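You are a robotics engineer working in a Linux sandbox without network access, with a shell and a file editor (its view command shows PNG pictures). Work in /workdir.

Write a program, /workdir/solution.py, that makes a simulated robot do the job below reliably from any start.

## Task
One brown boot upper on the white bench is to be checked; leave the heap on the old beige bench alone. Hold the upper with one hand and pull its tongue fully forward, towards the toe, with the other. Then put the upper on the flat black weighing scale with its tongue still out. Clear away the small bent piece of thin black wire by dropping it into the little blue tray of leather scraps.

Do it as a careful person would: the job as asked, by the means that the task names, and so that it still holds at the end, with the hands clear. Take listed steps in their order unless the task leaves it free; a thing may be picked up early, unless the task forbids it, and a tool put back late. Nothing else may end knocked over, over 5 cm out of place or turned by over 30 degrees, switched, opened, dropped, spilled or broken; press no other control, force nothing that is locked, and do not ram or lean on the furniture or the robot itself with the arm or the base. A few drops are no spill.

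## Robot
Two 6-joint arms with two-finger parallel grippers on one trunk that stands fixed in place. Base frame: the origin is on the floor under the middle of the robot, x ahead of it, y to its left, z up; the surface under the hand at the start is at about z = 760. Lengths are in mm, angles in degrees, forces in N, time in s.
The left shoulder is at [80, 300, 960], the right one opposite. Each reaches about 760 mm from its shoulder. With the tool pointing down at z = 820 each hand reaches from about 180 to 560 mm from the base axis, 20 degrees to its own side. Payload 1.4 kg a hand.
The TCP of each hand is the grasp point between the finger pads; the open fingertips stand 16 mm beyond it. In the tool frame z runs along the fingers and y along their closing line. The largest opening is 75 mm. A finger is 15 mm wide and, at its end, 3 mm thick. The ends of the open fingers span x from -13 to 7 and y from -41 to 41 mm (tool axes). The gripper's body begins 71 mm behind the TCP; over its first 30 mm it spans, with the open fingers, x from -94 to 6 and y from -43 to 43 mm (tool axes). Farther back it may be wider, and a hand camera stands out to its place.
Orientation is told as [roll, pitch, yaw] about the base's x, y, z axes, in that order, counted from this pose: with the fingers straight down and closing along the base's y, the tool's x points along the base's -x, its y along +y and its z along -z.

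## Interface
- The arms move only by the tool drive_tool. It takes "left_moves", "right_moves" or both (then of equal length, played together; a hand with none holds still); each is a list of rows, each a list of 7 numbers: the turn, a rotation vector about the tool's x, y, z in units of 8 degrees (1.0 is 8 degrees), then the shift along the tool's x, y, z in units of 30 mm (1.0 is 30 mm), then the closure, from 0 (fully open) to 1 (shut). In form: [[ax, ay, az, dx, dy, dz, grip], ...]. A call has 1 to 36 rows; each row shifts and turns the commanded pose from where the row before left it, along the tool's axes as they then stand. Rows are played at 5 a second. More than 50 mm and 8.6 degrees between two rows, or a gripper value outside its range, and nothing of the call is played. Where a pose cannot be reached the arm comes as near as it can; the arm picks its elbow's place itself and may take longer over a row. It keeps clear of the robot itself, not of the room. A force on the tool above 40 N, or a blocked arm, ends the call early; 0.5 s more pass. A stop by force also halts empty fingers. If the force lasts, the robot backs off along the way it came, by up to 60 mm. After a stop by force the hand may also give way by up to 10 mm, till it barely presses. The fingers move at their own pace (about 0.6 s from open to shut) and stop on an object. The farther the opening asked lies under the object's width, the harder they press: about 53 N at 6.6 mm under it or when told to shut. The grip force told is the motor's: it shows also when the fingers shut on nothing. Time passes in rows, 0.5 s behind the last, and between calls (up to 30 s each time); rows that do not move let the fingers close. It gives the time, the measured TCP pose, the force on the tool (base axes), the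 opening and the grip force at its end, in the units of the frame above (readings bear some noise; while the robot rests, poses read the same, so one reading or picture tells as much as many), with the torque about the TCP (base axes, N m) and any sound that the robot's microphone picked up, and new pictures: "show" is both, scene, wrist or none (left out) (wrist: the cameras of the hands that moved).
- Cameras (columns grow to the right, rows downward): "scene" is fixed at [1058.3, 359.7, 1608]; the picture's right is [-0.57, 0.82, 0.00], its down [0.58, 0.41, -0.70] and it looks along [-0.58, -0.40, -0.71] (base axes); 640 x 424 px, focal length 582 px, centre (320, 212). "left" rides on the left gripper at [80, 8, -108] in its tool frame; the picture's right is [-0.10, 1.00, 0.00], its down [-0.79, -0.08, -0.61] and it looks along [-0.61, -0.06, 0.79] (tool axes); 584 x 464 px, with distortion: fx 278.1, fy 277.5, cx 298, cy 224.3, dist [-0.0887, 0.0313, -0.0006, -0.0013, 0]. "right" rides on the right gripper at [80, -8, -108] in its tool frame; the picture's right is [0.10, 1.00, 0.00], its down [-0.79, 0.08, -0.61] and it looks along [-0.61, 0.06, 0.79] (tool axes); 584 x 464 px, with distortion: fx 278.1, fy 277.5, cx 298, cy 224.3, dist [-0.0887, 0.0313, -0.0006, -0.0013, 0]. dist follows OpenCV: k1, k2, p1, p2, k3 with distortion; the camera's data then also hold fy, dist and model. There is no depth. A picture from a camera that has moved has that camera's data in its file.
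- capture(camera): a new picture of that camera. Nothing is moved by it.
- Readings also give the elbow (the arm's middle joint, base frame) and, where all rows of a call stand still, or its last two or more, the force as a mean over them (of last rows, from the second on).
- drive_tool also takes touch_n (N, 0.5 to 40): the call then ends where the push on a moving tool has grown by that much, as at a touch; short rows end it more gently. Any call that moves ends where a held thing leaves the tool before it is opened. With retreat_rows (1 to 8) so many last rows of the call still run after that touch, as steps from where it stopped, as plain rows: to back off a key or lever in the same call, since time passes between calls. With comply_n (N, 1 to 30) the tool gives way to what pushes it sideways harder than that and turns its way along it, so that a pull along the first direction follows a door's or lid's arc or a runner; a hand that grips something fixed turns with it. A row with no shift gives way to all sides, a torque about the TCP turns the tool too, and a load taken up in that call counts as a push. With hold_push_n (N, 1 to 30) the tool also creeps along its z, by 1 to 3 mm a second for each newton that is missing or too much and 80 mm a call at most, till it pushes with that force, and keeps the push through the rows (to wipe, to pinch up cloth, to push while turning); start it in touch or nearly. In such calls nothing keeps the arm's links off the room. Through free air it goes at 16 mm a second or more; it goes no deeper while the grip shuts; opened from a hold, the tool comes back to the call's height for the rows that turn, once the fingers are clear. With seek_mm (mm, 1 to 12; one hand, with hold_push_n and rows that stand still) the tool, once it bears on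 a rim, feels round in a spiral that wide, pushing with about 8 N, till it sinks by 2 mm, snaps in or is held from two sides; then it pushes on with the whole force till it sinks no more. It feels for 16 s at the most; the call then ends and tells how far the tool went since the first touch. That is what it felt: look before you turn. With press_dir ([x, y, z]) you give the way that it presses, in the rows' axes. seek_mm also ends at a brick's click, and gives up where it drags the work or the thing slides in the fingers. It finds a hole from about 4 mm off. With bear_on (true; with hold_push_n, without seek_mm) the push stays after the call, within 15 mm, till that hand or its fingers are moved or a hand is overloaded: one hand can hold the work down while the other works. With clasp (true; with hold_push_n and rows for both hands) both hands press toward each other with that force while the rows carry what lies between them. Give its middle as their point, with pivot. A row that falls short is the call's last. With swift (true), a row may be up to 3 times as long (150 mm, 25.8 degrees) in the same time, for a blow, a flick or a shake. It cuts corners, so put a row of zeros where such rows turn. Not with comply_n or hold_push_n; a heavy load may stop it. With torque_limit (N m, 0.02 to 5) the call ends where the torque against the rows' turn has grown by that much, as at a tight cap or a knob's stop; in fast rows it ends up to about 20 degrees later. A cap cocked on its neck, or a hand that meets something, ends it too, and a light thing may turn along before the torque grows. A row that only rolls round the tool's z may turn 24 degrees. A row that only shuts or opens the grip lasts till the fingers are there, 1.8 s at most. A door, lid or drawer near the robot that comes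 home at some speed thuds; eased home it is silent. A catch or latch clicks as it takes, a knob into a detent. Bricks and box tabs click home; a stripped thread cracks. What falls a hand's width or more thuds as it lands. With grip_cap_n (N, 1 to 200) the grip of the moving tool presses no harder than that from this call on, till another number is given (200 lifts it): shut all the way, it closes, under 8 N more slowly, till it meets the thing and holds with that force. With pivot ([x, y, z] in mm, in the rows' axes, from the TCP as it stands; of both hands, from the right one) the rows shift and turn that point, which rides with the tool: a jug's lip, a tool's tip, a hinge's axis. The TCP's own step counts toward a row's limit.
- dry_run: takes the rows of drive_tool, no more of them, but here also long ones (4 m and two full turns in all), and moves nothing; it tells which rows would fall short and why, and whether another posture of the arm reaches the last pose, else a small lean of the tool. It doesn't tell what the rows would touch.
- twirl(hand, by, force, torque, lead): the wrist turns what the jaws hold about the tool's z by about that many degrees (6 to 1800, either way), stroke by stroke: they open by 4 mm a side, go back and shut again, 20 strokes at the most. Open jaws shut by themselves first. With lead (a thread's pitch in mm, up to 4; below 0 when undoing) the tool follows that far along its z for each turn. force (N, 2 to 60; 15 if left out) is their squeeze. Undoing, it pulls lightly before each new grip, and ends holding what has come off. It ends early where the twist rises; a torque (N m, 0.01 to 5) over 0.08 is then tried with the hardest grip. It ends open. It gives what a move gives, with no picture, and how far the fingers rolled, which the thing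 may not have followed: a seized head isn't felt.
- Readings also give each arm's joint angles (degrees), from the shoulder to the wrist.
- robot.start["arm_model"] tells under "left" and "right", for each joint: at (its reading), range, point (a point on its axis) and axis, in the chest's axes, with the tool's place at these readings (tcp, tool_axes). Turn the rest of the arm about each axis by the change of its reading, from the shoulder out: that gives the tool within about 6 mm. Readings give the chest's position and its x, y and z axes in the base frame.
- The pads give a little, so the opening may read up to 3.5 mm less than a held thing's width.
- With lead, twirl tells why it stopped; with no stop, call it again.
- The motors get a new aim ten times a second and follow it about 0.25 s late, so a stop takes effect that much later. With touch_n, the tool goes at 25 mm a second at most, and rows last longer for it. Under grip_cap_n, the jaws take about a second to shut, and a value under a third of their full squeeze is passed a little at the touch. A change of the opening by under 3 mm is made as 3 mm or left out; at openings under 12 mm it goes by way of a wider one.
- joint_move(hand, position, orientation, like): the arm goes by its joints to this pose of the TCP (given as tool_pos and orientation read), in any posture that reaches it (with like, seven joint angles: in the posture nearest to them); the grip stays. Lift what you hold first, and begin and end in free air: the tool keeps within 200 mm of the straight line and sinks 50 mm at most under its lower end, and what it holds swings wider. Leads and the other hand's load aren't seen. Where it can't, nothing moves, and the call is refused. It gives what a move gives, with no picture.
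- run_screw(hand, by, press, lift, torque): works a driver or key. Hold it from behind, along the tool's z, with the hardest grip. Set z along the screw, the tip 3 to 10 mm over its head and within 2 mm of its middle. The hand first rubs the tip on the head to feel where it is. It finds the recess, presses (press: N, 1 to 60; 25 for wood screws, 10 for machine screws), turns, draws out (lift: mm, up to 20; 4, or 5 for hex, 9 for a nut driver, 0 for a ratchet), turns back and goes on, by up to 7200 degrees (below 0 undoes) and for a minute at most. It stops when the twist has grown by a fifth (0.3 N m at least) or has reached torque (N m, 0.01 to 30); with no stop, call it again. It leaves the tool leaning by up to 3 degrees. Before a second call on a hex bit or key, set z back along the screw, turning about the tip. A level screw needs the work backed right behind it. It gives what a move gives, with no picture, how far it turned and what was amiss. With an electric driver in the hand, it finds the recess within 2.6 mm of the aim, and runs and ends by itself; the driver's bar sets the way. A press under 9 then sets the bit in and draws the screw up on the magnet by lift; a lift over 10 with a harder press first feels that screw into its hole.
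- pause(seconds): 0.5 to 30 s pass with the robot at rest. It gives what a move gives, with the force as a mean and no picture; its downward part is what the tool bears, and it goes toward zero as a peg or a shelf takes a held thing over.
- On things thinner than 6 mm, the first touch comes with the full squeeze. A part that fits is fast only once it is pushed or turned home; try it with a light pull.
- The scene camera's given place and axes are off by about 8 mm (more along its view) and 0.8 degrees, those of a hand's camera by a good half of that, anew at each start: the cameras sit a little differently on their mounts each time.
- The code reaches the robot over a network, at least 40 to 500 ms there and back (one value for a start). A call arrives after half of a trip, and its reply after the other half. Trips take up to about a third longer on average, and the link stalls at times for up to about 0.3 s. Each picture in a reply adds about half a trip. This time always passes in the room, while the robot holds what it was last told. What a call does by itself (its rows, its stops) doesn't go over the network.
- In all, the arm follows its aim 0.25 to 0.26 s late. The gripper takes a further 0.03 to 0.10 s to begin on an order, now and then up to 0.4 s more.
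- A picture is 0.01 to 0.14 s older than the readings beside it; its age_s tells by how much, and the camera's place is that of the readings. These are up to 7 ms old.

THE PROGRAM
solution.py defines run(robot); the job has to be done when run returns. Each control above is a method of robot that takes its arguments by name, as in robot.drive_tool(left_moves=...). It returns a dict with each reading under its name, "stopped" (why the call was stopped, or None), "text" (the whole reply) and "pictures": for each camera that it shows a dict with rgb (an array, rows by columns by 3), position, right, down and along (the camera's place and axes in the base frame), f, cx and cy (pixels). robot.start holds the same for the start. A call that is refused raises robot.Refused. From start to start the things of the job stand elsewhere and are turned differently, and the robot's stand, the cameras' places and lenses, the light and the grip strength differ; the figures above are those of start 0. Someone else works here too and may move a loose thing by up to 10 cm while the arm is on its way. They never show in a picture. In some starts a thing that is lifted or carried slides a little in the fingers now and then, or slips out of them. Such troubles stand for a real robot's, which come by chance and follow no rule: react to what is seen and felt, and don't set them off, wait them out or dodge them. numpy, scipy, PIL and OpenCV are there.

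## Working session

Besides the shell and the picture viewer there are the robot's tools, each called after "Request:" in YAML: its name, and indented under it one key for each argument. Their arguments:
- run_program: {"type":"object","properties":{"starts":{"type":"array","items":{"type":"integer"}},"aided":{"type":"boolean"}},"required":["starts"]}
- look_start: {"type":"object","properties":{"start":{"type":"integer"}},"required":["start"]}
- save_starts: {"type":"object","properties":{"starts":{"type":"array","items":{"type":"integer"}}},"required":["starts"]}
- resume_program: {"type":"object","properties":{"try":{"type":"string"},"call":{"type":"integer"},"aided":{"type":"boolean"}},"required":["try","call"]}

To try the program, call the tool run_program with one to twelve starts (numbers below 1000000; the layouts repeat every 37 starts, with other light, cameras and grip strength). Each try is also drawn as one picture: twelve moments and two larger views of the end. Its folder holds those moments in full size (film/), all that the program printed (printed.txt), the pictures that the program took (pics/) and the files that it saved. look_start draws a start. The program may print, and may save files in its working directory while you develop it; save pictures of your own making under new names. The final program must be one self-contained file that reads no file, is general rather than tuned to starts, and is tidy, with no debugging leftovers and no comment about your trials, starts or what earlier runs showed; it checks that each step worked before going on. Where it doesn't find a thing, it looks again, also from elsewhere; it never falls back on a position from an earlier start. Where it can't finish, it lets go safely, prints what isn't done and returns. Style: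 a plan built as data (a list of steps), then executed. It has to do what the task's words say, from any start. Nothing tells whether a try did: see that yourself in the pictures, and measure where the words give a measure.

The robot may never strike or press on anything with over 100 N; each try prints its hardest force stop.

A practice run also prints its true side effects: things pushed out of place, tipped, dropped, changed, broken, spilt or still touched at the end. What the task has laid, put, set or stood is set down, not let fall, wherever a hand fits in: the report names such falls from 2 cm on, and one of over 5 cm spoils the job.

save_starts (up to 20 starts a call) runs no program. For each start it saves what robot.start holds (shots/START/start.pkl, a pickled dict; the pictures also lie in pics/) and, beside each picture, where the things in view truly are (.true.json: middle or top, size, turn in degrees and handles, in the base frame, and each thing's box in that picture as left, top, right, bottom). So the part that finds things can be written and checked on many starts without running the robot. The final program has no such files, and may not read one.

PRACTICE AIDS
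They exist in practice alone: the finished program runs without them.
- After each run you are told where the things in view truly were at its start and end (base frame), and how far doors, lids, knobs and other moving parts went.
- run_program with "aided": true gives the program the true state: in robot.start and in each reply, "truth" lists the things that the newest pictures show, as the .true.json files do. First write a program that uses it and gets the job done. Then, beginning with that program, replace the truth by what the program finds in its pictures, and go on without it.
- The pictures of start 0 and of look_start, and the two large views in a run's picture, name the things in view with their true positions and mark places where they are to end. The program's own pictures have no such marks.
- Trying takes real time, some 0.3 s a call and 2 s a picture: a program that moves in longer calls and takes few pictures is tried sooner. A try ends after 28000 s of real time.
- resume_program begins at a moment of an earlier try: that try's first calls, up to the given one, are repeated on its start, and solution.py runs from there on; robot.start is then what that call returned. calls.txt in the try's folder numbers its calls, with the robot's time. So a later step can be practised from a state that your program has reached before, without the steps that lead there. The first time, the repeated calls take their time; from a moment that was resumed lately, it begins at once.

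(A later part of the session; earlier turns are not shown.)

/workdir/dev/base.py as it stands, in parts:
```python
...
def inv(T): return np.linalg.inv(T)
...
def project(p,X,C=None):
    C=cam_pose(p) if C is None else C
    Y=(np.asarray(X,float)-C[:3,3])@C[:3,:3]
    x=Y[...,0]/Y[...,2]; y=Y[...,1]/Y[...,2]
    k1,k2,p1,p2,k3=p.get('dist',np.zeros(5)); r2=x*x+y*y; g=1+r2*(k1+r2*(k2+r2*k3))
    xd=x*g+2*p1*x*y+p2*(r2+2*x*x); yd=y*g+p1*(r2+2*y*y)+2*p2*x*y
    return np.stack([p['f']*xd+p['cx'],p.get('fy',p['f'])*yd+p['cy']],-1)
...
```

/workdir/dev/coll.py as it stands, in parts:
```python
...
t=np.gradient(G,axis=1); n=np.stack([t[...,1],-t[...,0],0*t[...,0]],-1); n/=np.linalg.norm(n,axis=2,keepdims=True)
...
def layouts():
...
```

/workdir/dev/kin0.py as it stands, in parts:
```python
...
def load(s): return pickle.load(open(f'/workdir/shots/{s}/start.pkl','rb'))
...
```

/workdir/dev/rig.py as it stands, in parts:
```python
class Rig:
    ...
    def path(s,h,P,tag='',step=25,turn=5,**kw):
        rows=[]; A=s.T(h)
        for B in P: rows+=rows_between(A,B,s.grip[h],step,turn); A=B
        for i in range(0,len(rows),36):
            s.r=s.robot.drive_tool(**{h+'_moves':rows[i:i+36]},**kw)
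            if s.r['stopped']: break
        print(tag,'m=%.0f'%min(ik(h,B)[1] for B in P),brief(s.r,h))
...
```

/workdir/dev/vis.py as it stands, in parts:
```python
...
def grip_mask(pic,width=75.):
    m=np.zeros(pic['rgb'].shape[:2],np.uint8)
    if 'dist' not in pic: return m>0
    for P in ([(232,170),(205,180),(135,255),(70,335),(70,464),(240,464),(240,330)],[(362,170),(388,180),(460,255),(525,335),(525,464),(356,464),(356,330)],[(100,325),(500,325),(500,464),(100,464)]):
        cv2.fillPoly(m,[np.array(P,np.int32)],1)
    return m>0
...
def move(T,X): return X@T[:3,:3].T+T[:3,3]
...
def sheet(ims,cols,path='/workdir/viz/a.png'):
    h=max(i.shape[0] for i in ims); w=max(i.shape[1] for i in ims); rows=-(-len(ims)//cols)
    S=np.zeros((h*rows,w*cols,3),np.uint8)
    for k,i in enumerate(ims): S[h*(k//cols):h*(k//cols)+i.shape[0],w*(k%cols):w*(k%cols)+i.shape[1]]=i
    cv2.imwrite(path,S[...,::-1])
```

View /workdir/start0/pics/000_scene.png

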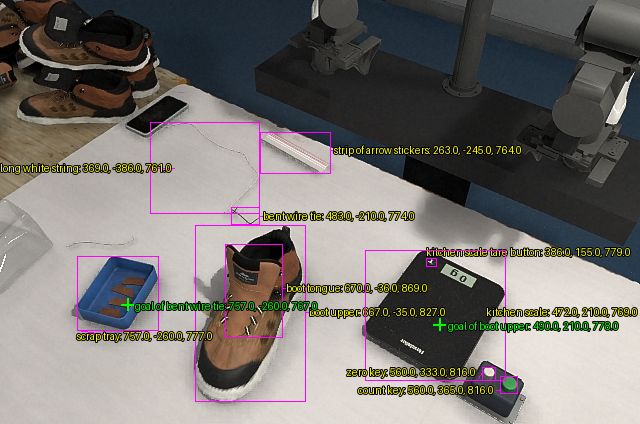

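```bash
cd /workdir; cat dev/r2.py; cat dev/r3.py; cat dev/views.py dev/show.py dev/kin0.py; cat shots/0/pics/000_scene.true.json | python3 -c "import json,sys; d=json.load(sys.stdin); [print(t) for t in d['things']]; print({k:v for k,v in d.items() if k!='things'})"
```

```text
import sys,json; sys.path.insert(0,'/workdir/dev')
from carve import *
from r1 import things,poses_of,SM,TM
from scipy.optimize import minimize
np.set_printoptions(precision=1,suppress=True,linewidth=150)
def vox_mesh(F):
    S=np.pad(F[::2,::2,::2]<1,1); o=np.array([GX[0],GY[0],GZ[0]])-4; Q=[]
    for ax in range(3):
        for sg in (1,-1):
            I=np.argwhere(S&~np.roll(S,-sg,ax)).astype(float); e=np.eye(3); a,b=e[(ax+1)%3],e[(ax+2)%3]*sg
            Q.append((I+e[ax]*sg*.5)[:,None]+.5*np.array([-a-b,a-b,a+b,-a+b]))
    Q=np.concatenate(Q); U,iv=np.unique(np.round(Q.reshape(-1,3)*2).astype(int),axis=0,return_inverse=True)
    X=U/2*4+o; g=np.gradient(ndi.gaussian_filter(F,1.)); Fs=ndi.gaussian_filter(F,.8)
    for _ in range(3):
        c=((X-(o+4))/2).T; f=ndi.map_coordinates(Fs,c,order=1,mode='nearest')-1; G=np.stack([ndi.map_coordinates(a,c,order=1,mode='nearest') for a in g],1)
        X-=np.clip(2*f[:,None]*G/((G*G).sum(1,keepdims=True)+.02),-1,1)
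    return X[iv.ravel()].reshape(-1,4,3)
def vote(Q,V):
    acc=np.zeros((len(Q),4)); m=(Q,np.zeros(len(Q),int)); N=np.cross(Q[:,2]-Q[:,0],Q[:,3]-Q[:,1]); N/=np.linalg.norm(N,axis=1,keepdims=True)+1e-9
    for v in V:
        P,hid,_=classes(v['pic']); ids=render(v['pic'],v['C'],[m],[v['O']['boot']],1)[0]; ok=(ids>=0)&~hid
        d=move(inv(v['O']['boot']),v['C'][:3,3])-Q.mean(1); w=np.clip((N*d).sum(1)/np.linalg.norm(d,axis=1),0,1)**2
        for c in range(4): acc[:,c]+=np.bincount(ids[ok],P[...,c][ok],len(Q))*w
    return acc
def hand_views(paths):
    V=[]
    for p in paths:
        T={}
        for l in pickle.load(open(p,'rb')):
            pic=l['pic'] if 'pic' in l else l['r']['pictures'][l['h']]
            T.update(things(l['truth'] if 'truth' in l else l['r']['truth']))
            V.append(dict(pic=pic,C0=cam_pose(pic),O=poses_of(T),kind=l['h'],s=p,el=l['el'],az=l['az'],r=l['r'],T=dict(T)))
    return V
def coarse(v,P,hid,M,Ts):
    pic=v['pic'];C0=v['C0']; ids,lab,depth,own=render(pic,C0,M,Ts,1)
    L=lab[ids]; p=np.argwhere((L>0)&(L<4))[:,::-1]; p=p[np.random.default_rng(0).choice(len(p),1500)]
    X=C0[:3,3]+rays(pic,p,C0)*depth[ids[p[:,1],p[:,0]]][:,None]; l=L[p[:,1],p[:,0]]
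    x=np.zeros(3); tcp=C0[:3,3]+C0[:3,2]*60
    for sg in (12,6,3):
        B=cv2.GaussianBlur(np.where(hid[...,None],.4,P).astype(np.float32),(0,0),sg)
        def f(x):
            uv=project(pic,X,nudge(C0,np.r_[0,0,0,x],tcp)).astype(np.float32)
            return -cv2.remap(B,uv[:,:1].copy(),uv[:,1:].copy(),cv2.INTER_LINEAR,borderValue=(.4,.4,.4,.4))[np.arange(len(l)),0,l].mean()+2e-4*(x@x)
        x=minimize(f,x,method='Nelder-Mead',options=dict(initial_simplex=x+np.r_[np.zeros((1,3)),np.eye(3)*sg/4],xatol=.05,fatol=1e-4)).x
    return np.r_[0,0,0,x],tcp
def refit(v,BM,first=False):
    P,hid,_=classes(v['pic']); O=v['O']; names=[n for n in ('boot','scale','tray') if n in O]
    M=[dict(boot=BM,scale=SM,tray=TM)[n] for n in names]; Ts=[O[n] for n in names]
    if v['kind']=='scene': v.setdefault('x',np.zeros(6)); v['c']=v['C'][:3,3]; C0=v.setdefault('C1',v['C']); sg=[5,5,5,.4,.4,.4]
    else:
        C0=v['C0']; sg=[12,12,12,4,4,4]
        if first or 'x' not in v: v['x'],v['c']=coarse(v,P,hid,M,Ts); first=True
    v['x'],info=align(v['pic'],P,hid,M,lambda x:(nudge(C0,x,v['c']),Ts),v['x'],np.zeros(6),sg,(16,10,6,4,3) if first else (6,3))
    v['C']=nudge(C0,v['x'],v['c']); v['fit']=info['fit']; v['n']=info['n']; return info
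if __name__=='__main__':
    S=pickle.load(open('dev/scene_views.pkl','rb'))
    H=hand_views(['runs/003_start9/log.pkl']+[f'runs/004_start{s}/log.pkl' for s in (32,6,36)])
    F=np.load('dev/hull0.npy'); good=[]
    X,Y,Z=np.meshgrid(GX,GY,GZ,indexing='ij')
    for it,elmin in enumerate((45,30,20,0,0)):
        F=np.maximum(F,1+(16-Z)/4); F=np.maximum(F,np.where(X<-30,1+(Z-138)/4,0))
        Q=vox_mesh(F); a=vote(Q,S+good); BM=(Q,np.where(a[:,BROWN]>a[:,DARK],BROWN,DARK))
        use=[v for v in H if v['el']>=elmin]
        for v in use: refit(v,BM,first=v.get('fit',0)<.4)
        f=np.array([v['fit'] for v in use]); good=[v for v in use if v['fit']>np.percentile(f,20)]
        print(it,len(Q),len(use),np.percentile(f,[10,50,90])*100,flush=True)
        F=carve(S+good,3.5)
    np.save('dev/hull1.npy',F); pickle.dump(H,open('dev/hand_views.pkl','wb')); sheet(show(F),3)
    S=F<1; print([ (g[np.flatnonzero(S.any(tuple(a for a in range(3) if a!=i)))[[0,-1]]]) for i,g in enumerate((GX,GY,GZ))])
    x=np.array([v['x'] for v in good]); print(x.mean(0),x.std(0))
import sys; sys.path.insert(0,'/workdir/dev')
from bootm import *
from r2 import hand_views,coarse,GX,GY,GZ
import vis
np.set_printoptions(precision=1,suppress=True,linewidth=170)
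def init():
    F=np.load('dev/hull1.npy')
    L=[(132,6,34),(124,27,31),(103,44,26),(75,50,21),(45,50,19),(15,49,19),(-15,46,19),(-45,41,20),(-72,40,21),(-97,39,23),(-118,33,24),(-132,19,25),(-138,0,26)]
    Rr=[(122,-14,31),(101,-34,26),(75,-47,21),(45,-52,19),(15,-50,19),(-15,-47,19),(-45,-45,20),(-72,-44,21),(-97,-42,23),(-118,-35,24),(-132,-20,25)]
    O=[(54,0,66),(51,10,66),(43,18,68),(30,24,74),(14,28,84),(-4,31,98),(-22,33,120),(-42,34,133),(-66,33,131),(-90,31,120),(-108,25,113),(-121,14,112),(-126,0,112)]
    b=np.array(L+Rr[::-1],float); t=np.array(O+[(x,-y,z) for x,y,z in O[-2:0:-1]],float)
    Cb=b+np.linspace(0,1,6)[:,None,None]*(t-b)
    for i in range(1,5):
        for j in range(24):
            c=np.array([np.clip(Cb[i,j,0],-90,70),0,max(25,Cb[i,j,2]-20)]); d=Cb[i,j]-c; d/=np.linalg.norm(d)
            s=np.arange(-6,16,.5); P=Cb[i,j]+s[:,None]*d; f=ndi.map_coordinates(F,((P-[GX[0],GY[0],GZ[0]])/2).T,order=1,cval=2)
            k=np.argmax(f>1) if (f>1).any() else len(s)-1
            if not(i>=3 and j in(4,5,6,18,19,20)): Cb[i,j]=P[k]+d*1.5
    rows=[(52,66,13,3,1),(30,79,22,7,6),(13,97,31,15,6),(3,118,39,22,4),(-2,142,44,24,1),(-4,166,41,20,0)]
    Ct=np.array([[(x-bx*u*u,hw*u,z-bz*u*u) for u in np.linspace(-1,1,5)] for x,z,hw,bx,bz in rows])
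    return Cb,Ct
def vote(V,Cb,Ct):
    M=meshes(Cb,Ct,DARK+np.zeros(NB,int),DARK); n=len(M[0][1])+len(M[1][1]); acc=np.zeros((n,2))
    for v in V:
        Ts=[v['O']['boot'],v['O']['boot']@hinge(v['ang'])]; ids=render(v['pic'],v['C'],M,Ts,1)[0]; ok=(ids>=0)&~v['hid']
        Q=np.concatenate([move(T,m[0]) for m,T in zip(M,Ts)]); N=np.cross(Q[:,2]-Q[:,0],Q[:,3]-Q[:,1]); d=v['C'][:3,3]-Q.mean(1)
        w=np.clip((N*d).sum(1)/np.linalg.norm(d,axis=1)/(np.linalg.norm(N,axis=1)+1e-9),0,1)**2*(3 if v['ang'] else 1)
        for k,c in enumerate((DARK,BROWN)): acc[:,k]+=np.bincount(ids[ok],v['P'][...,c][ok],n)*w
    def lab(a,mode):
        a=ndi.gaussian_filter(a/(a.sum(2,keepdims=True)+1),(.7,.7,0),mode=('nearest',mode,'nearest')); return np.where(a[...,1]>a[...,0],BROWN,DARK)
    nb=len(M[0][1]); return lab(acc[:NB[0]*NB[1]].reshape(*NB,2),'wrap'),lab(acc[nb:nb+NT[0]*NT[1]].reshape(*NT,2),'nearest')
def fitview(v,M,reaches):
    O=v['O']; Ms=list(M)+[m for n,m in (('scale',vis.scale_mesh()),('tray',vis.tray_mesh())) if n in O]
    Ts=[O['boot'],O['boot']@hinge(v['ang'])]+[O[n] for n in('scale','tray') if n in O]
    P=v['P'].astype(np.float32)/255; C0=v['C0']
    if 'x' not in v: v['x'],v['c']=coarse(v,P,v['hid'],Ms,Ts); reaches=(16,10,6,4)
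    sg=np.array([8,8,8,.6,.6,.6] if v['kind']=='scene' else [9,9,9,3,3,3])
    model=lambda x:(nudge(C0,x,v['c']),Ts)
    v['x'],I=align(v['pic'],P,v['hid'],Ms,model,v['x'],np.zeros(6),sg,reaches)
    v['C']=model(v['x'])[0]; v['fit']=I['fit']; v['sg']=sg; return I,Ts,Ms
def diff2(n,closed):
    D=np.eye(n)-.5*np.roll(np.eye(n),1,1)-.5*np.roll(np.eye(n),-1,1); return D if closed else D[1:-1]
def load_all():
    S=pickle.load(open('dev/scene_views.pkl','rb')); H=pickle.load(open('dev/hand_views.pkl','rb'))
    for v in S:
        d=v['C']@inv(v['C0']); v['c']=v['C0'][:3,3]; v['x']=np.r_[v['C'][:3,3]-v['c'],np.degrees(Rot.from_matrix(d[:3,:3]).as_rotvec())]
    N=hand_views(['runs/009_start26/log.pkl']); V=S+H+N
    for v in V:
        P,v['hid'],_=classes(v['pic']); v['P']=(P*255).astype(np.uint8); v['ang']=75 if v['s']=='runs/009_start26/log.pkl' else 0
    return V
if __name__=='__main__':
    V=load_all(); Cb,Ct=init(); c0=np.r_[Cb.reshape(-1,3),Ct.reshape(-1,3)]; c=c0.copy(); nb=Cb.size//3; W=face_weights(Cb,Ct)
    from scipy.linalg import block_diag
    D=block_diag(np.r_[np.kron(diff2(6,0),np.eye(24)),np.kron(np.eye(6),diff2(24,1))],np.r_[np.kron(diff2(6,0),np.eye(5)),np.kron(np.eye(6),diff2(5,0))])
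    Hp=np.kron(D.T@D/1.2**2+np.eye(len(c))/6**2,np.eye(3))
    for it,reach in enumerate((8,8,6,6,5,4,4,3,3,3)):
        Cb,Ct=c[:nb].reshape(Cb.shape),c[nb:].reshape(Ct.shape)
        Lb,Lt=vote([v for v in V if 'C' in v and v.get('fit',1)>.45],Cb,Ct); M=meshes(Cb,Ct,Lb,Lt)
        pickle.dump((Cb,Ct,Lb,Lt),open('dev/model.pkl','wb'))
        Hs=Hp.copy(); g=Hp@(c-c0).ravel(); R=[]
        for v in V:
            if it==3 and v['kind']!='scene' and v['fit']<.5: del v['x']
            I,Ts,Ms=fitview(v,M,(reach,))
            if I['fit']<.35: continue
            E=I['E']; own=E[:,7].astype(int); T=np.array(Ts)[own]; X=np.einsum('nij,nj->ni',T[:,:3,:3],I['Xl'])+T[:,:3,3]
            f=lambda X,C:(project(v['pic'],X,C)*E[:,2:4]).sum(1)
            r0=f(X,v['C']); Jc=np.stack([(f(X,nudge(v['C0'],v['x']+.05*e,v['c']))-r0)/.05 for e in np.eye(6)],1)
            Jx=np.stack([(f(X+.1*T[:,:3,k],v['C'])-r0)/.1 for k in range(3)],1)
            fi=E[:,8].astype(int); Js=(W[np.minimum(fi,len(W)-1)][:,:,None]*Jx[:,None,:]*(own<2)[:,None,None]).reshape(len(E),-1)
            e=I['e']; w=I['w']/(1+(e/(reach*.5))**2)**2/8*(2 if v['ang'] else 1)
            A=Jc.T@(Jc*w[:,None])+np.diag(v['sg']**-2.); Bm=Js.T@(Jc*w[:,None]); gc=Jc.T@(w*e)+v['x']/v['sg']**2
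            Hs+=Js.T@(Js*w[:,None])-Bm@np.linalg.solve(A,Bm.T); g+=Js.T@(w*e)-Bm@np.linalg.solve(A,gc)
            R.append(e[(own<2)&(I['w']>0)])
        dc=-np.linalg.solve(Hs,g).reshape(-1,3); c=c+dc; R=np.concatenate(R)
        print(it,'fit',np.percentile([v['fit'] for v in V],[5,25,50,90])*100,'mad %.2f'%np.median(np.abs(R)),'step %.1f %.1f'%(np.abs(dc).mean(),np.abs(dc).max()),flush=True)
    for v in V: del v['P'],v['hid']
    pickle.dump(V,open('dev/all_views.pkl','wb'))
    x=np.array([v['x'] for v in V if v['kind']!='scene']); print(x.mean(0),x.std(0))
    ims=[]
    for i in (37+4,37+26+24,37+26+11,37+10,len(V)-3,len(V)-18):
        v=V[i]; ims.append(overlay(v['pic'],v['C'],M,[v['O']['boot'],v['O']['boot']@hinge(v['ang'])],2)[:560,240:900])
    sheet(ims,3)
def view_pose(h,target,az,el,dist,yaw=0,pix_list=((0,-0.33),(0,-0.2),(0.25,-0.4),(-0.25,-0.4),(0,-0.1))):
    "camera at azimuth az / elevation el as seen from the target"
    u=np.array([np.cos(np.radians(el))*np.cos(np.radians(az)),np.cos(np.radians(el))*np.sin(np.radians(az)),np.sin(np.radians(el))])
    c=np.array(target)+dist*u; best=None; M=cam_mount(h)
    for k,px in enumerate(pix_list):
        d=np.array([*px,1.]); d/=np.linalg.norm(d)
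        Ra=Rot.align_vectors([-u],[d])[0].as_matrix()
        for roll in range(0,360,10):
            T=pose(rot(-u,roll)@Ra,c)@inv(M)
            q,m=ik(h,T)
            pts=np.array([[0,40,16],[0,-40,16],[-94,45,-71],[-94,-45,-71],[100,0,-108],[-44,0,-166]])@T[:3,:3].T+T[:3,3]
            if pts[:,2].min()<850: continue
            rel=(pts-np.array(target))@rot('z',yaw)
            if ((np.abs(rel[:,0])<190)&(np.abs(rel[:,1])<110)&(pts[:,2]<975)).any(): continue
            if pts[:,0].min()<160: continue
            sc=min(m,15)-2*k-abs(q[5])*.02
            if m>3 and (best is None or sc>best[0]): best=(sc,T,q)
    return best
def jm(robot,h,T):
    q=ik(h,T)[0].tolist(); q.insert(2,0.)
    return robot.joint_move(hand=h,position=T[:3,3].tolist(),orientation=R2rpy(T[:3,:3]).tolist(),like=q)
import sys; sys.path.insert(0,'/workdir/dev')
from vis import *
L=pickle.load(open(sys.argv[1]+'/log.pkl','rb')); ims=[]
want=sys.argv[2].split(',') if len(sys.argv)>2 and sys.argv[2]!='all' else None
for i,l in enumerate(L):
    if want and not any(w==str(i) or w==f"{l['tag']}:{l['h'][0]}" or w==l['tag'] or w==':'+l['h'][0] for w in want): continue
    im=l['pic']['rgb']
    if l['h']=='scene':
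        b=[t for t in l['truth'] if t['name']=='boot upper'][0]; u,v=project(l['pic'],np.array(b['centre'])+[0,0,50]).astype(int)
        u=np.clip(u,130,510); v=np.clip(v,90,334); im=im[v-90:v+90,u-130:u+130]
    else: im=im[:380]
    im=cv2.resize((255*(im/255.)**.7).astype(np.uint8),(440,300),interpolation=cv2.INTER_CUBIC)
    cv2.putText(im,f"{i} {l['tag']} {l['h']}",(4,14),0,.5,(255,0,0),1); ims.append(im)
sheet(ims,4)
import numpy as np, pickle
from scipy.spatial.transform import Rotation as Rot
def load(s): return pickle.load(open(f'/workdir/shots/{s}/start.pkl','rb'))
def poe(m,q):
    R=np.eye(3); t=np.zeros(3); pts=[];axs=[]
    for at,p,a,v in zip(m['at'],m['point'],m['axis'],q):
        p=np.array(p);a=np.array(a)
        pts.append(R@p+t); axs.append(R@a)
        if np.linalg.norm(a)<.5: continue
        r=Rot.from_rotvec(a/np.linalg.norm(a)*np.radians(v-at)).as_matrix()
        t=t+R@(p-r@p); R=R@r
    return R@np.array(m['tcp'])+t, R@np.array(m['tool_axes']).T, np.array(pts),np.array(axs)
if __name__=='__main__':
    np.set_printoptions(precision=3,suppress=True,linewidth=150)
    for s in (0,2,16):
      for h in ('left','right'):
        m=load(s)['arm_model'][h]
        p,R,pts,axs=poe(m,[0,0,0,90,90,90,0])
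        print(s,h,p,R.round(3).tolist()); print(pts.round(1).tolist()); 
        if s==0: print(axs.round(3).tolist())
{'name': 'boot upper', 'centre': [667.0, -35.0, 827.0], 'size': [295.0, 119.0, 134.0], 'yaw': 11.0, 'tilt': 0, 'foot_top_z': [760.0, 894.0], 'box': [195, 225, 305, 401]}
{'name': 'boot tongue', 'centre': [670.0, -36.0, 869.0], 'handles': [[662.0, -38.0, 910.0]], 'moves': 'turns', 'axis': [-0.19, 0.98, 0.0], 'pivot': [707.0, -28.0, 822.0], 'now': -0.0, 'shut_open': [0.0, 75.0], 'box': [225, 244, 282, 337]}
{'name': 'kitchen scale pan', 'top': [490.0, 210.0, 778.0], 'size': [146.0, 140.0], 'yaw': -90.0}
{'name': 'bent wire tie', 'centre': [483.0, -210.0, 774.0], 'size': [59.0, 28.0, 27.0], 'yaw': -95.0, 'tilt': 11, 'foot_top_z': [757.0, 790.0], 'box': [231, 207, 259, 224]}
{'name': 'scrap tray', 'centre': [757.0, -260.0, 777.0], 'size': [90.0, 120.0, 35.0], 'yaw': 109.0, 'tilt': 0, 'foot_top_z': [760.0, 795.0], 'box': [77, 256, 158, 330]}
{'name': 'strip of arrow stickers', 'centre': [263.0, -245.0, 764.0], 'corners': [[291.0, -159.0, 771.0], [248.0, -156.0, 760.0], [232.0, -330.0, 760.0], [275.0, -334.0, 771.0]], 'top_z': 771.0, 'own_corners': [[248.0, -156.0, 760.0], [232.0, -330.0, 760.0], [275.0, -334.0, 771.0], [291.0, -159.0, 771.0]], 'lies_open': 0.89, 'box': [260, 132, 330, 173]}
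{'name': 'kitchen scale tare button', 'centre': [386.0, 155.0, 779.0], 'handles': [[386.0, 155.0, 781.0]], 'moves': 'slides', 'axis': [0.0, 0.0, -1.0], 'now': -0.0, 'shut_open': [0.0, 2.0], 'box': [426, 258, 436, 266]}
{'name': 'kitchen scale', 'centre': [472.0, 210.0, 769.0], 'size': [170.0, 220.0, 18.0], 'yaw': -90.0, 'tilt': 0, 'foot_top_z': [760.0, 778.0], 'box': [365, 250, 505, 380]}
{'name': 'zero key', 'centre': [560.0, 333.0, 816.0], 'handles': [[560.0, 333.0, 822.0]], 'moves': 'slides', 'axis': [0.0, 0.0, -1.0], 'now': -0.0, 'shut_open': [0.0, 6.0], 'box': [482, 367, 495, 380]}
{'name': 'count key', 'centre': [560.0, 365.0, 816.0], 'handles': [[560.0, 365.0, 822.0]], 'moves': 'slides', 'axis': [0.0, 0.0, -1.0], 'now': -0.0, 'shut_open': [0.0, 6.0], 'box': [500, 376, 517, 393]}
{'name': 'long white string', 'centre': [369.0, -386.0, 761.0], 'corners': [[495.0, -250.0, 761.0], [375.0, -260.0, 761.0], [322.0, -517.0, 761.0], [415.0, -544.0, 761.0]], 'top_z': 761.0, 'box': [150, 122, 259, 213]}
{'time_s': 0.0}
```

```bash
cd /workdir; export OMP_NUM_THREADS=1 OPENBLAS_NUM_THREADS=1; cat > /tmp/m.py <<'E'
import sys; sys.path.insert(0,'/workdir/dev')
from coll import *
from kin0 import load
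L=layouts()
for s,d in enumerate(L):
    b=d['boot upper']; w=d.get('bent wire tie'); t=d['scrap tray']; p=d['kitchen scale pan']
    print(s,'B',b['centre'][:2],b['yaw'],'W',w and (w['centre'],w['yaw'],w['tilt'],w['foot_top_z']),'T',t['centre'][:2],t['yaw'],'S',p['top'][:2],p['yaw'],[k for k in d if k not in L[0]] )
ims=[]
for s in range(0,12):
    im=load(s)['pictures']['scene']['rgb'].copy(); cv2.putText(im,str(s),(5,20),0,.7,(255,0,0),2); ims.append(im)
sheet(ims,3)
E
python3 /tmp/m.py
```

```text
0 B [667.0, -35.0] 11.0 W ([483.0, -210.0, 774.0], -95.0, 11, [757.0, 790.0]) T [757.0, -260.0] 109.0 S [490.0, 210.0] -90.0 []
1 B [498.0, 23.0] -171.0 W ([592.0, -286.0, 774.0], -116.0, 11, [757.0, 790.0]) T [806.0, -143.0] -48.0 S [575.0, 260.0] -90.0 []
2 B [571.0, 49.0] -2.0 W ([540.0, -54.0, 774.0], -29.0, 11, [757.0, 790.0]) T [812.0, -110.0] 56.0 S [518.0, 263.0] -90.0 ['mobile phone', 'white string scrap']
3 B [724.0, -94.0] -175.0 W ([631.0, -216.0, 774.0], 141.0, 11, [757.0, 790.0]) T [782.0, -279.0] 49.0 S [584.0, 160.0] -90.0 []
4 B [516.0, 48.0] -171.0 W ([487.0, -98.0, 774.0], 162.0, 11, [757.0, 790.0]) T [710.0, -224.0] 125.0 S [518.0, 305.0] -90.0 ['mobile phone', 'leather offcut', 'white string scrap']
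5 B [596.0, 17.0] 0.0 W ([404.0, 31.0, 774.0], 87.0, 11, [757.0, 790.0]) T [502.0, -171.0] 3.0 S [418.0, 256.0] -90.0 ['leather offcut', 'mobile phone', 'white string scrap']
6 B [494.0, 79.0] -13.0 W ([525.0, -68.0, 774.0], -158.0, 11, [757.0, 790.0]) T [652.0, -94.0] 12.0 S [468.0, 271.0] -90.0 ['mobile phone', 'leather offcut', 'white string scrap']
7 B [664.0, 33.0] 3.0 W ([602.0, -127.0, 774.0], -121.0, 11, [757.0, 790.0]) T [800.0, -252.0] -128.0 S [547.0, 210.0] -90.0 []
8 B [568.0, -128.0] 71.0 W ([409.0, -240.0, 774.0], 171.0, 11, [757.0, 790.0]) T [803.0, -272.0] 76.0 S [536.0, 160.0] -90.0 []
9 B [467.0, 34.0] -1.0 W ([557.0, -147.0, 774.0], -117.0, 11, [757.0, 790.0]) T [666.0, -216.0] 100.0 S [534.0, 210.0] -90.0 []
10 B [471.0, 41.0] -2.0 W ([352.0, -54.0, 774.0], -12.0, 11, [757.0, 790.0]) T [684.0, -152.0] 151.0 S [418.0, 255.0] -90.0 ['leather offcut', 'mobile phone', 'white string scrap']
11 B [688.0, 9.0] 15.0 W ([483.0, -169.0, 774.0], 179.0, 11, [757.0, 790.0]) T [785.0, -190.0] 148.0 S [555.0, 210.0] -90.0 []
12 B [494.0, 14.0] 5.0 W ([410.0, -160.0, 774.0], -58.0, 11, [757.0, 790.0]) T [551.0, -189.0] -175.0 S [418.0, 246.0] -90.0 ['leather offcut']
13 B [543.0, -102.0] -177.0 W ([634.0, -252.0, 774.0], -121.0, 11, [757.0, 790.0]) T [759.0, -318.0] 171.0 S [549.0, 160.0] -90.0 []
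14 B [661.0, -80.0] -5.0 W ([427.0, -173.0, 774.0], 16.0, 11, [757.0, 790.0]) T [596.0, -264.0] -148.0 S [497.0, 160.0] -90.0 ['leather offcut']
15 B [582.0, 103.0] 7.0 W ([466.0, -38.0, 774.0], -58.0, 11, [757.0, 790.0]) T [597.0, -63.0] -2.0 S [468.0, 319.0] -90.0 ['mobile phone', 'leather offcut', 'white string scrap']
16 B [591.0, 8.0] 169.0 W ([550.0, -208.0, 774.0], -13.0, 11, [757.0, 790.0]) T [706.0, -246.0] 5.0 S [469.0, 210.0] -90.0 []
17 B [681.0, -22.0] 22.0 W ([484.0, -195.0, 774.0], 103.0, 11, [757.0, 790.0]) T [823.0, -198.0] -87.0 S [533.0, 210.0] -90.0 []
18 B [541.0, -18.0] 179.0 W ([410.0, -199.0, 774.0], 79.0, 11, [757.0, 790.0]) T [694.0, -167.0] -54.0 S [468.0, 201.0] -90.0 []
19 B [499.0, 21.0] -8.0 W ([501.0, -169.0, 774.0], -165.0, 11, [757.0, 790.0]) T [646.0, -179.0] -119.0 S [551.0, 260.0] -90.0 []
20 B [583.0, -26.0] -171.0 W ([468.0, -155.0, 774.0], -131.0, 11, [757.0, 790.0]) T [699.0, -246.0] 99.0 S [575.0, 210.0] -90.0 []
21 B [610.0, 13.0] 176.0 W ([560.0, -182.0, 774.0], -151.0, 11, [757.0, 790.0]) T [758.0, -154.0] 47.0 S [624.0, 210.0] -90.0 []
22 B [524.0, 5.0] -13.0 W ([591.0, -284.0, 774.0], -138.0, 11, [757.0, 790.0]) T [778.0, -244.0] 17.0 S [573.0, 210.0] -90.0 []
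23 B [662.0, -72.0] -4.0 W ([665.0, -252.0, 774.0], 129.0, 11, [757.0, 790.0]) T [833.0, -226.0] 117.0 S [577.0, 210.0] -90.0 []
24 B [493.0, -25.0] 168.0 W ([507.0, -198.0, 774.0], 23.0, 11, [757.0, 790.0]) T [795.0, -244.0] -142.0 S [548.0, 210.0] -90.0 []
25 B [557.0, -56.0] 170.0 W ([600.0, -245.0, 774.0], -149.0, 11, [757.0, 790.0]) T [766.0, -283.0] -96.0 S [515.0, 210.0] -90.0 ['mobile phone', 'white string scrap']
26 B [459.0, 10.0] -10.0 W ([400.0, -216.0, 774.0], 125.0, 11, [757.0, 790.0]) T [709.0, -209.0] 172.0 S [534.0, 210.0] -90.0 []
27 B [579.0, 27.0] -5.0 W ([379.0, -107.0, 774.0], 117.0, 11, [757.0, 790.0]) T [623.0, -192.0] -146.0 S [510.0, 260.0] -90.0 ['leather offcut']
28 B [447.0, 38.0] 21.0 W ([472.0, -162.0, 774.0], 17.0, 11, [757.0, 790.0]) T [659.0, -231.0] -74.0 S [514.0, 260.0] -90.0 []
29 B [662.0, -55.0] -176.0 W ([532.0, -214.0, 774.0], -52.0, 11, [757.0, 790.0]) T [702.0, -211.0] 98.0 S [590.0, 160.0] -90.0 []
30 B [594.0, -4.0] -2.0 W ([512.0, -182.0, 774.0], 116.0, 11, [757.0, 790.0]) T [639.0, -183.0] 162.0 S [541.0, 210.0] -90.0 []
31 B [504.0, 20.0] 168.0 W ([494.0, -162.0, 774.0], 21.0, 11, [757.0, 790.0]) T [828.0, -282.0] -98.0 S [592.0, 210.0] -90.0 []
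32 B [481.0, -34.0] 177.0 W ([528.0, -200.0, 774.0], -175.0, 11, [757.0, 790.0]) T [720.0, -246.0] -13.0 S [513.0, 210.0] -90.0 []
33 B [599.0, -33.0] 165.0 W ([409.0, -184.0, 774.0], -85.0, 11, [757.0, 790.0]) T [681.0, -237.0] 127.0 S [542.0, 210.0] -90.0 []
34 B [568.0, -9.0] 178.0 W ([349.0, -177.0, 774.0], -83.0, 11, [757.0, 790.0]) T [498.0, -156.0] -84.0 S [474.0, 210.0] -90.0 ['leather offcut']
35 B [562.0, 21.0] -3.0 W ([451.0, -210.0, 774.0], -123.0, 11, [757.0, 790.0]) T [588.0, -258.0] 50.0 S [541.0, 210.0] -90.0 ['leather offcut']
36 B [462.0, -70.0] 100.0 W ([419.0, -267.0, 774.0], 27.0, 11, [757.0, 790.0]) T [726.0, -269.0] -148.0 S [468.0, 221.0] -90.0 []
```

View /workdir/viz/a.png

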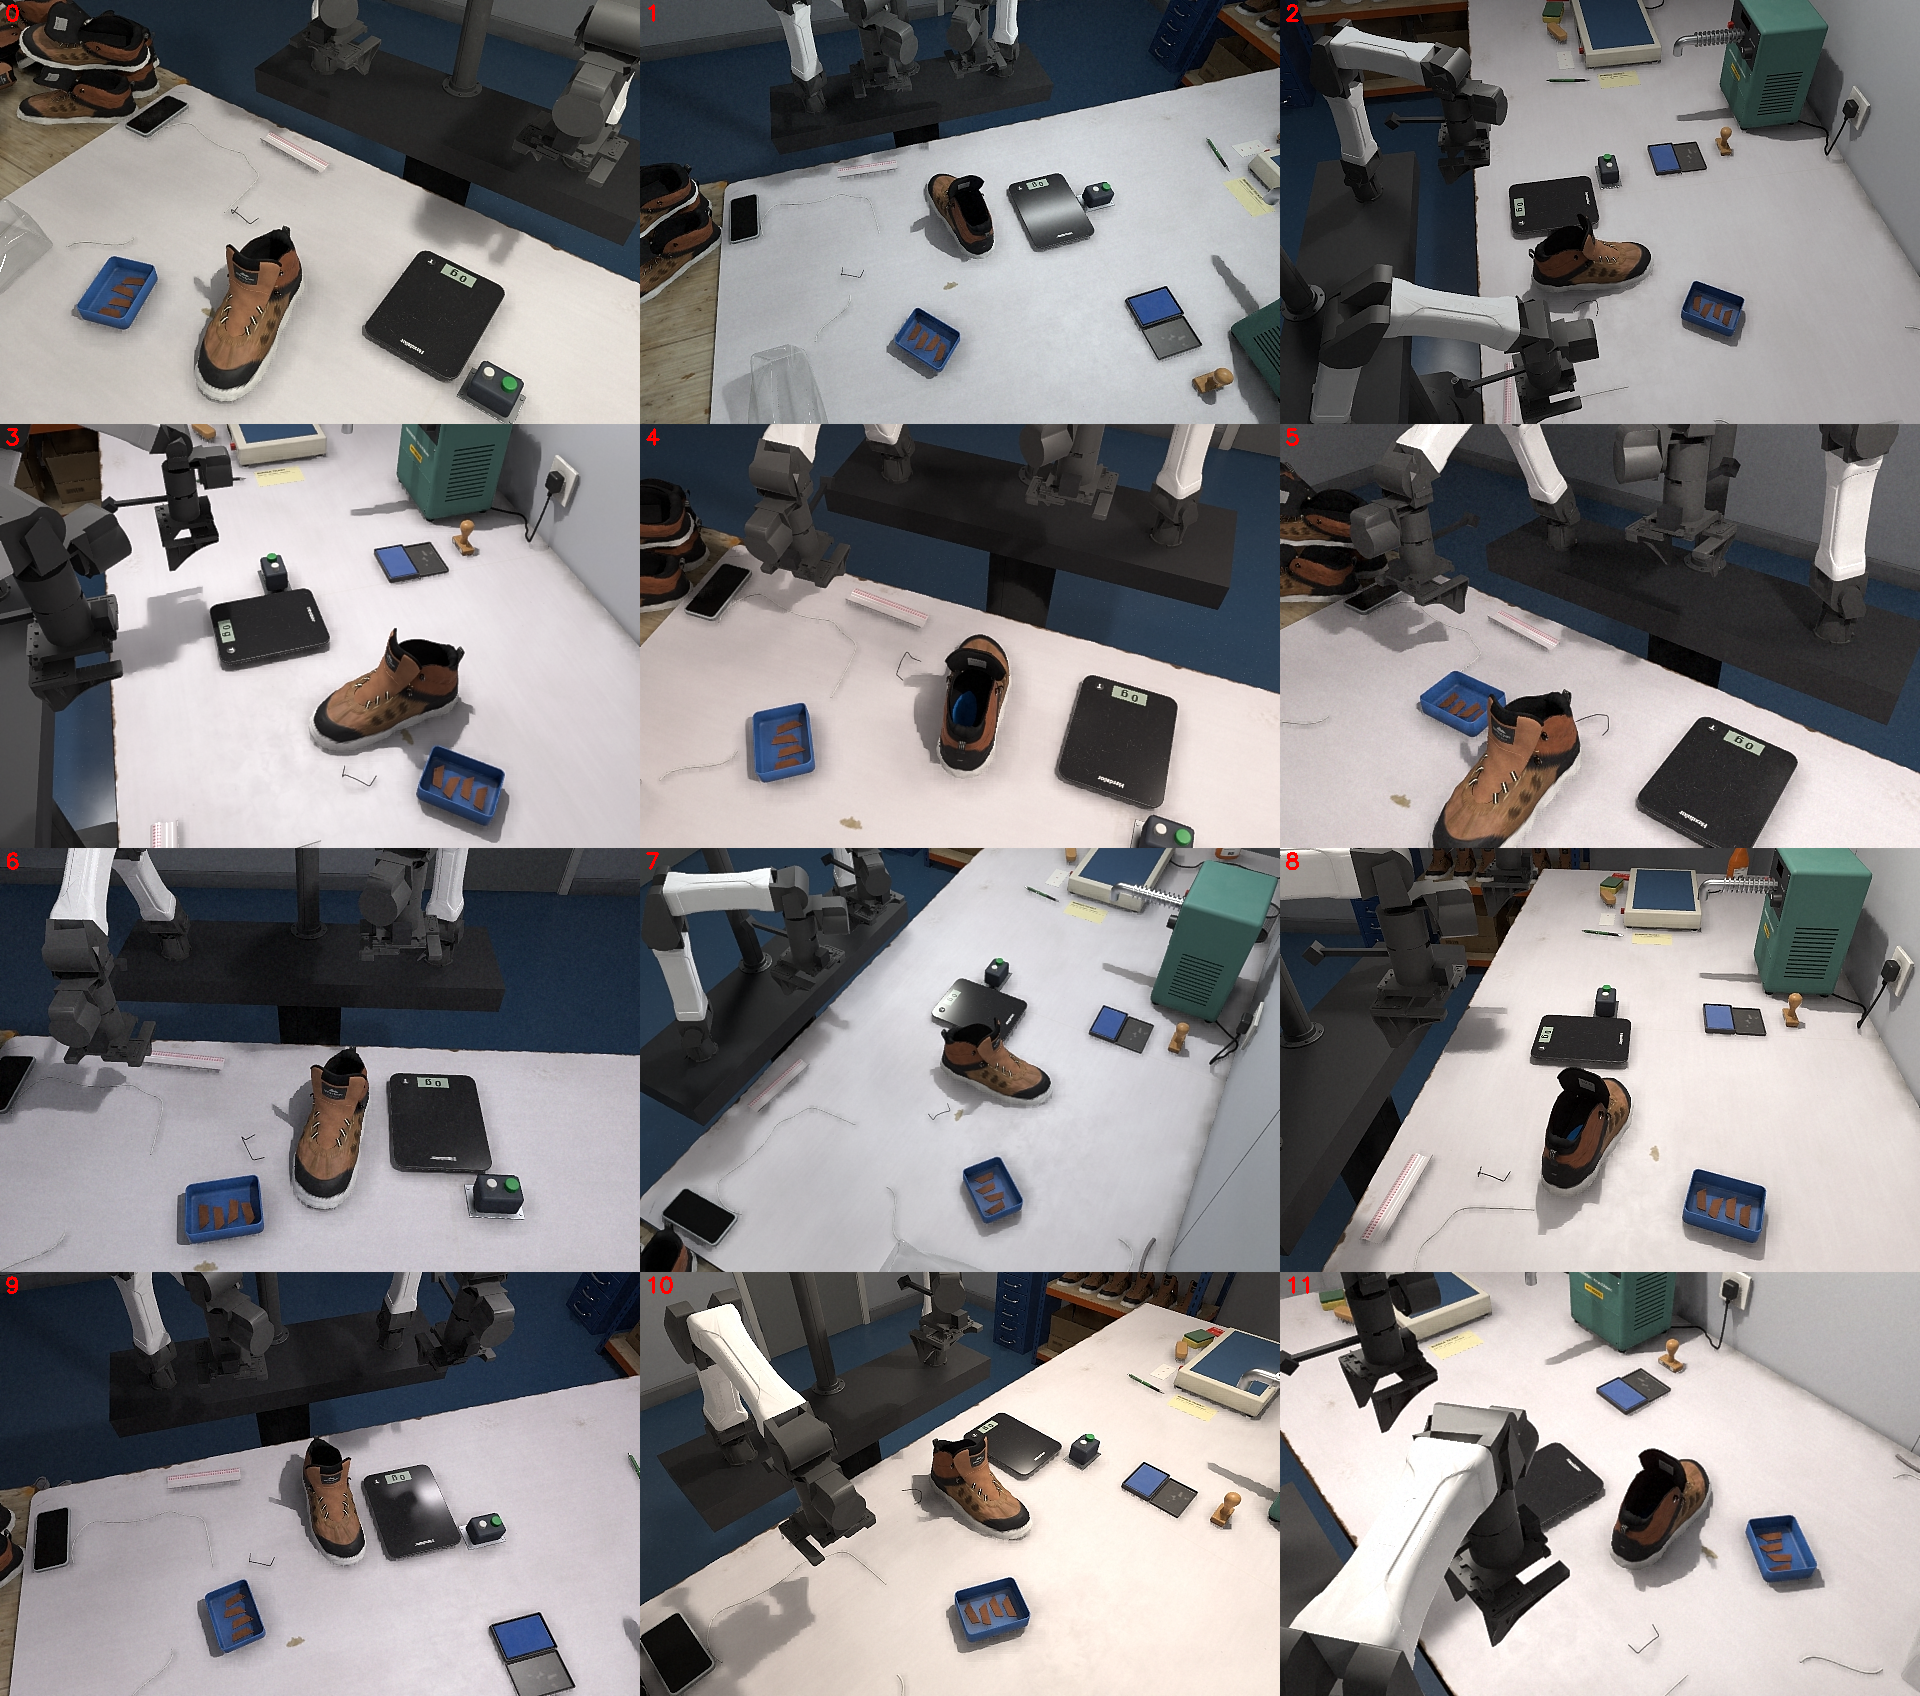

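Request:
save_starts:
  starts: [1000,1001,1002,1003,1004,1005,1006,1007,1008,1009,1010,1011,1012,1013,1014,1015,1016,1017,1018,1019]

```text
shots/1000: start.pkl, pics/000_scene.true.json, pics/000_right.true.json, pics/000_left.true.json
shots/1001: start.pkl, pics/000_scene.true.json, pics/000_right.true.json, pics/000_left.true.json
shots/1002: start.pkl, pics/000_scene.true.json, pics/000_right.true.json, pics/000_left.true.json
shots/1003: start.pkl, pics/000_scene.true.json, pics/000_right.true.json, pics/000_left.true.json
shots/1004: start.pkl, pics/000_scene.true.json, pics/000_right.true.json, pics/000_left.true.json
shots/1005: start.pkl, pics/000_scene.true.json, pics/000_right.true.json, pics/000_left.true.json
shots/1006: start.pkl, pics/000_scene.true.json, pics/000_right.true.json, pics/000_left.true.json
shots/1007: start.pkl, pics/000_scene.true.json, pics/000_right.true.json, pics/000_left.true.json
shots/1008: start.pkl, pics/000_scene.true.json, pics/000_right.true.json, pics/000_left.true.json
shots/1009: start.pkl, pics/000_scene.true.json, pics/000_right.true.json, pics/000_left.true.json
shots/1010: start.pkl, pics/000_scene.true.json, pics/000_right.true.json, pics/000_left.true.json
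shots/1011: start.pkl, pics/000_scene.true.json, pics/000_right.true.json, pics/000_left.true.json
shots/1012: start.pkl, pics/000_scene.true.json, pics/000_right.true.json, pics/000_left.true.json
shots/1013: start.pkl, pics/000_scene.true.json, pics/000_right.true.json, pics/000_left.true.json
shots/1014: start.pkl, pics/000_scene.true.json, pics/000_right.true.json, pics/000_left.true.json
shots/1015: start.pkl, pics/000_scene.true.json, pics/000_right.true.json, pics/000_left.true.json
shots/1016: start.pkl, pics/000_scene.true.json, pics/000_right.true.json, pics/000_left.true.json
shots/1017: start.pkl, pics/000_scene.true.json, pics/000_right.true.json, pics/000_left.true.json
shots/1018: start.pkl, pics/000_scene.true.json, pics/000_right.true.json, pics/000_left.true.json
shots/1019: start.pkl, pics/000_scene.true.json, pics/000_right.true.json, pics/000_left.true.json
```

```bash
cd /workdir; export OMP_NUM_THREADS=1 OPENBLAS_NUM_THREADS=1; cat > /tmp/m.py <<'E'
import sys; sys.path.insert(0,'/workdir/dev')
from coll import *
V=pickle.load(open('dev/all_views.pkl','rb'))
c=[]
for i,v in enumerate(V):
    w=v['T'].get('bent wire tie') if 'T' in v else None
    if not w or v['kind']=='scene': continue
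    X=np.array(w['centre']); Y=move(inv(v['C']),X)
    if Y[2]<50: continue
    uv=project(v['pic'],X,v['C'])
    if not(40<uv[0]<544 and 40<uv[1]<330) or grip_mask(v['pic'])[int(uv[1]),int(uv[0])]: continue
    c.append((np.linalg.norm(Y),i,uv))
c.sort(key=lambda a:a[0]); ims=[]
print(len(c),[(round(a[0]),a[1]) for a in c])
for d,i,uv in c[:24]:
    r=int(278*55/d); im=cv2.getRectSubPix(V[i]['pic']['rgb'],(2*r,2*r),tuple(map(float,uv)))
    im=cv2.resize(im,(240,240),interpolation=cv2.INTER_CUBIC); cv2.putText(im,f"{i} {d:.0f}",(5,15),0,.5,(255,0,0),1); ims.append(im)
sheet(ims,6)
E
python3 /tmp/m.py
```

```text
87 [(254, 103), (271, 101), (271, 72), (277, 130), (289, 74), (304, 41), (319, 48), (327, 100), (328, 167), (332, 125), (336, 71), (352, 162), (361, 40), (379, 49), (387, 166), (388, 95), (389, 134), (400, 106), (403, 135), (410, 66), (416, 47), (420, 157), (420, 128), (436, 98), (437, 124), (442, 69), (444, 127), (447, 60), (449, 97), (454, 151), (454, 165), (461, 94), (464, 50), (465, 38), (469, 51), (477, 110), (481, 79), (484, 169), (485, 111), (488, 170), (491, 65), (499, 93), (500, 108), (502, 122), (503, 78), (505, 63), (506, 113), (510, 52), (511, 80), (513, 141), (513, 83), (514, 171), (521, 89), (523, 116), (524, 174), (526, 54), (527, 117), (527, 88), (529, 118), (533, 143), (537, 85), (537, 62), (537, 53), (538, 55), (538, 87), (539, 112), (541, 86), (542, 56), (551, 120), (551, 61), (551, 91), (553, 81), (555, 144), (556, 115), (561, 119), (563, 175), (565, 142), (565, 147), (571, 145), (571, 84), (572, 149), (578, 90), (578, 146), (579, 178), (579, 176), (594, 177), (603, 148)]
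```

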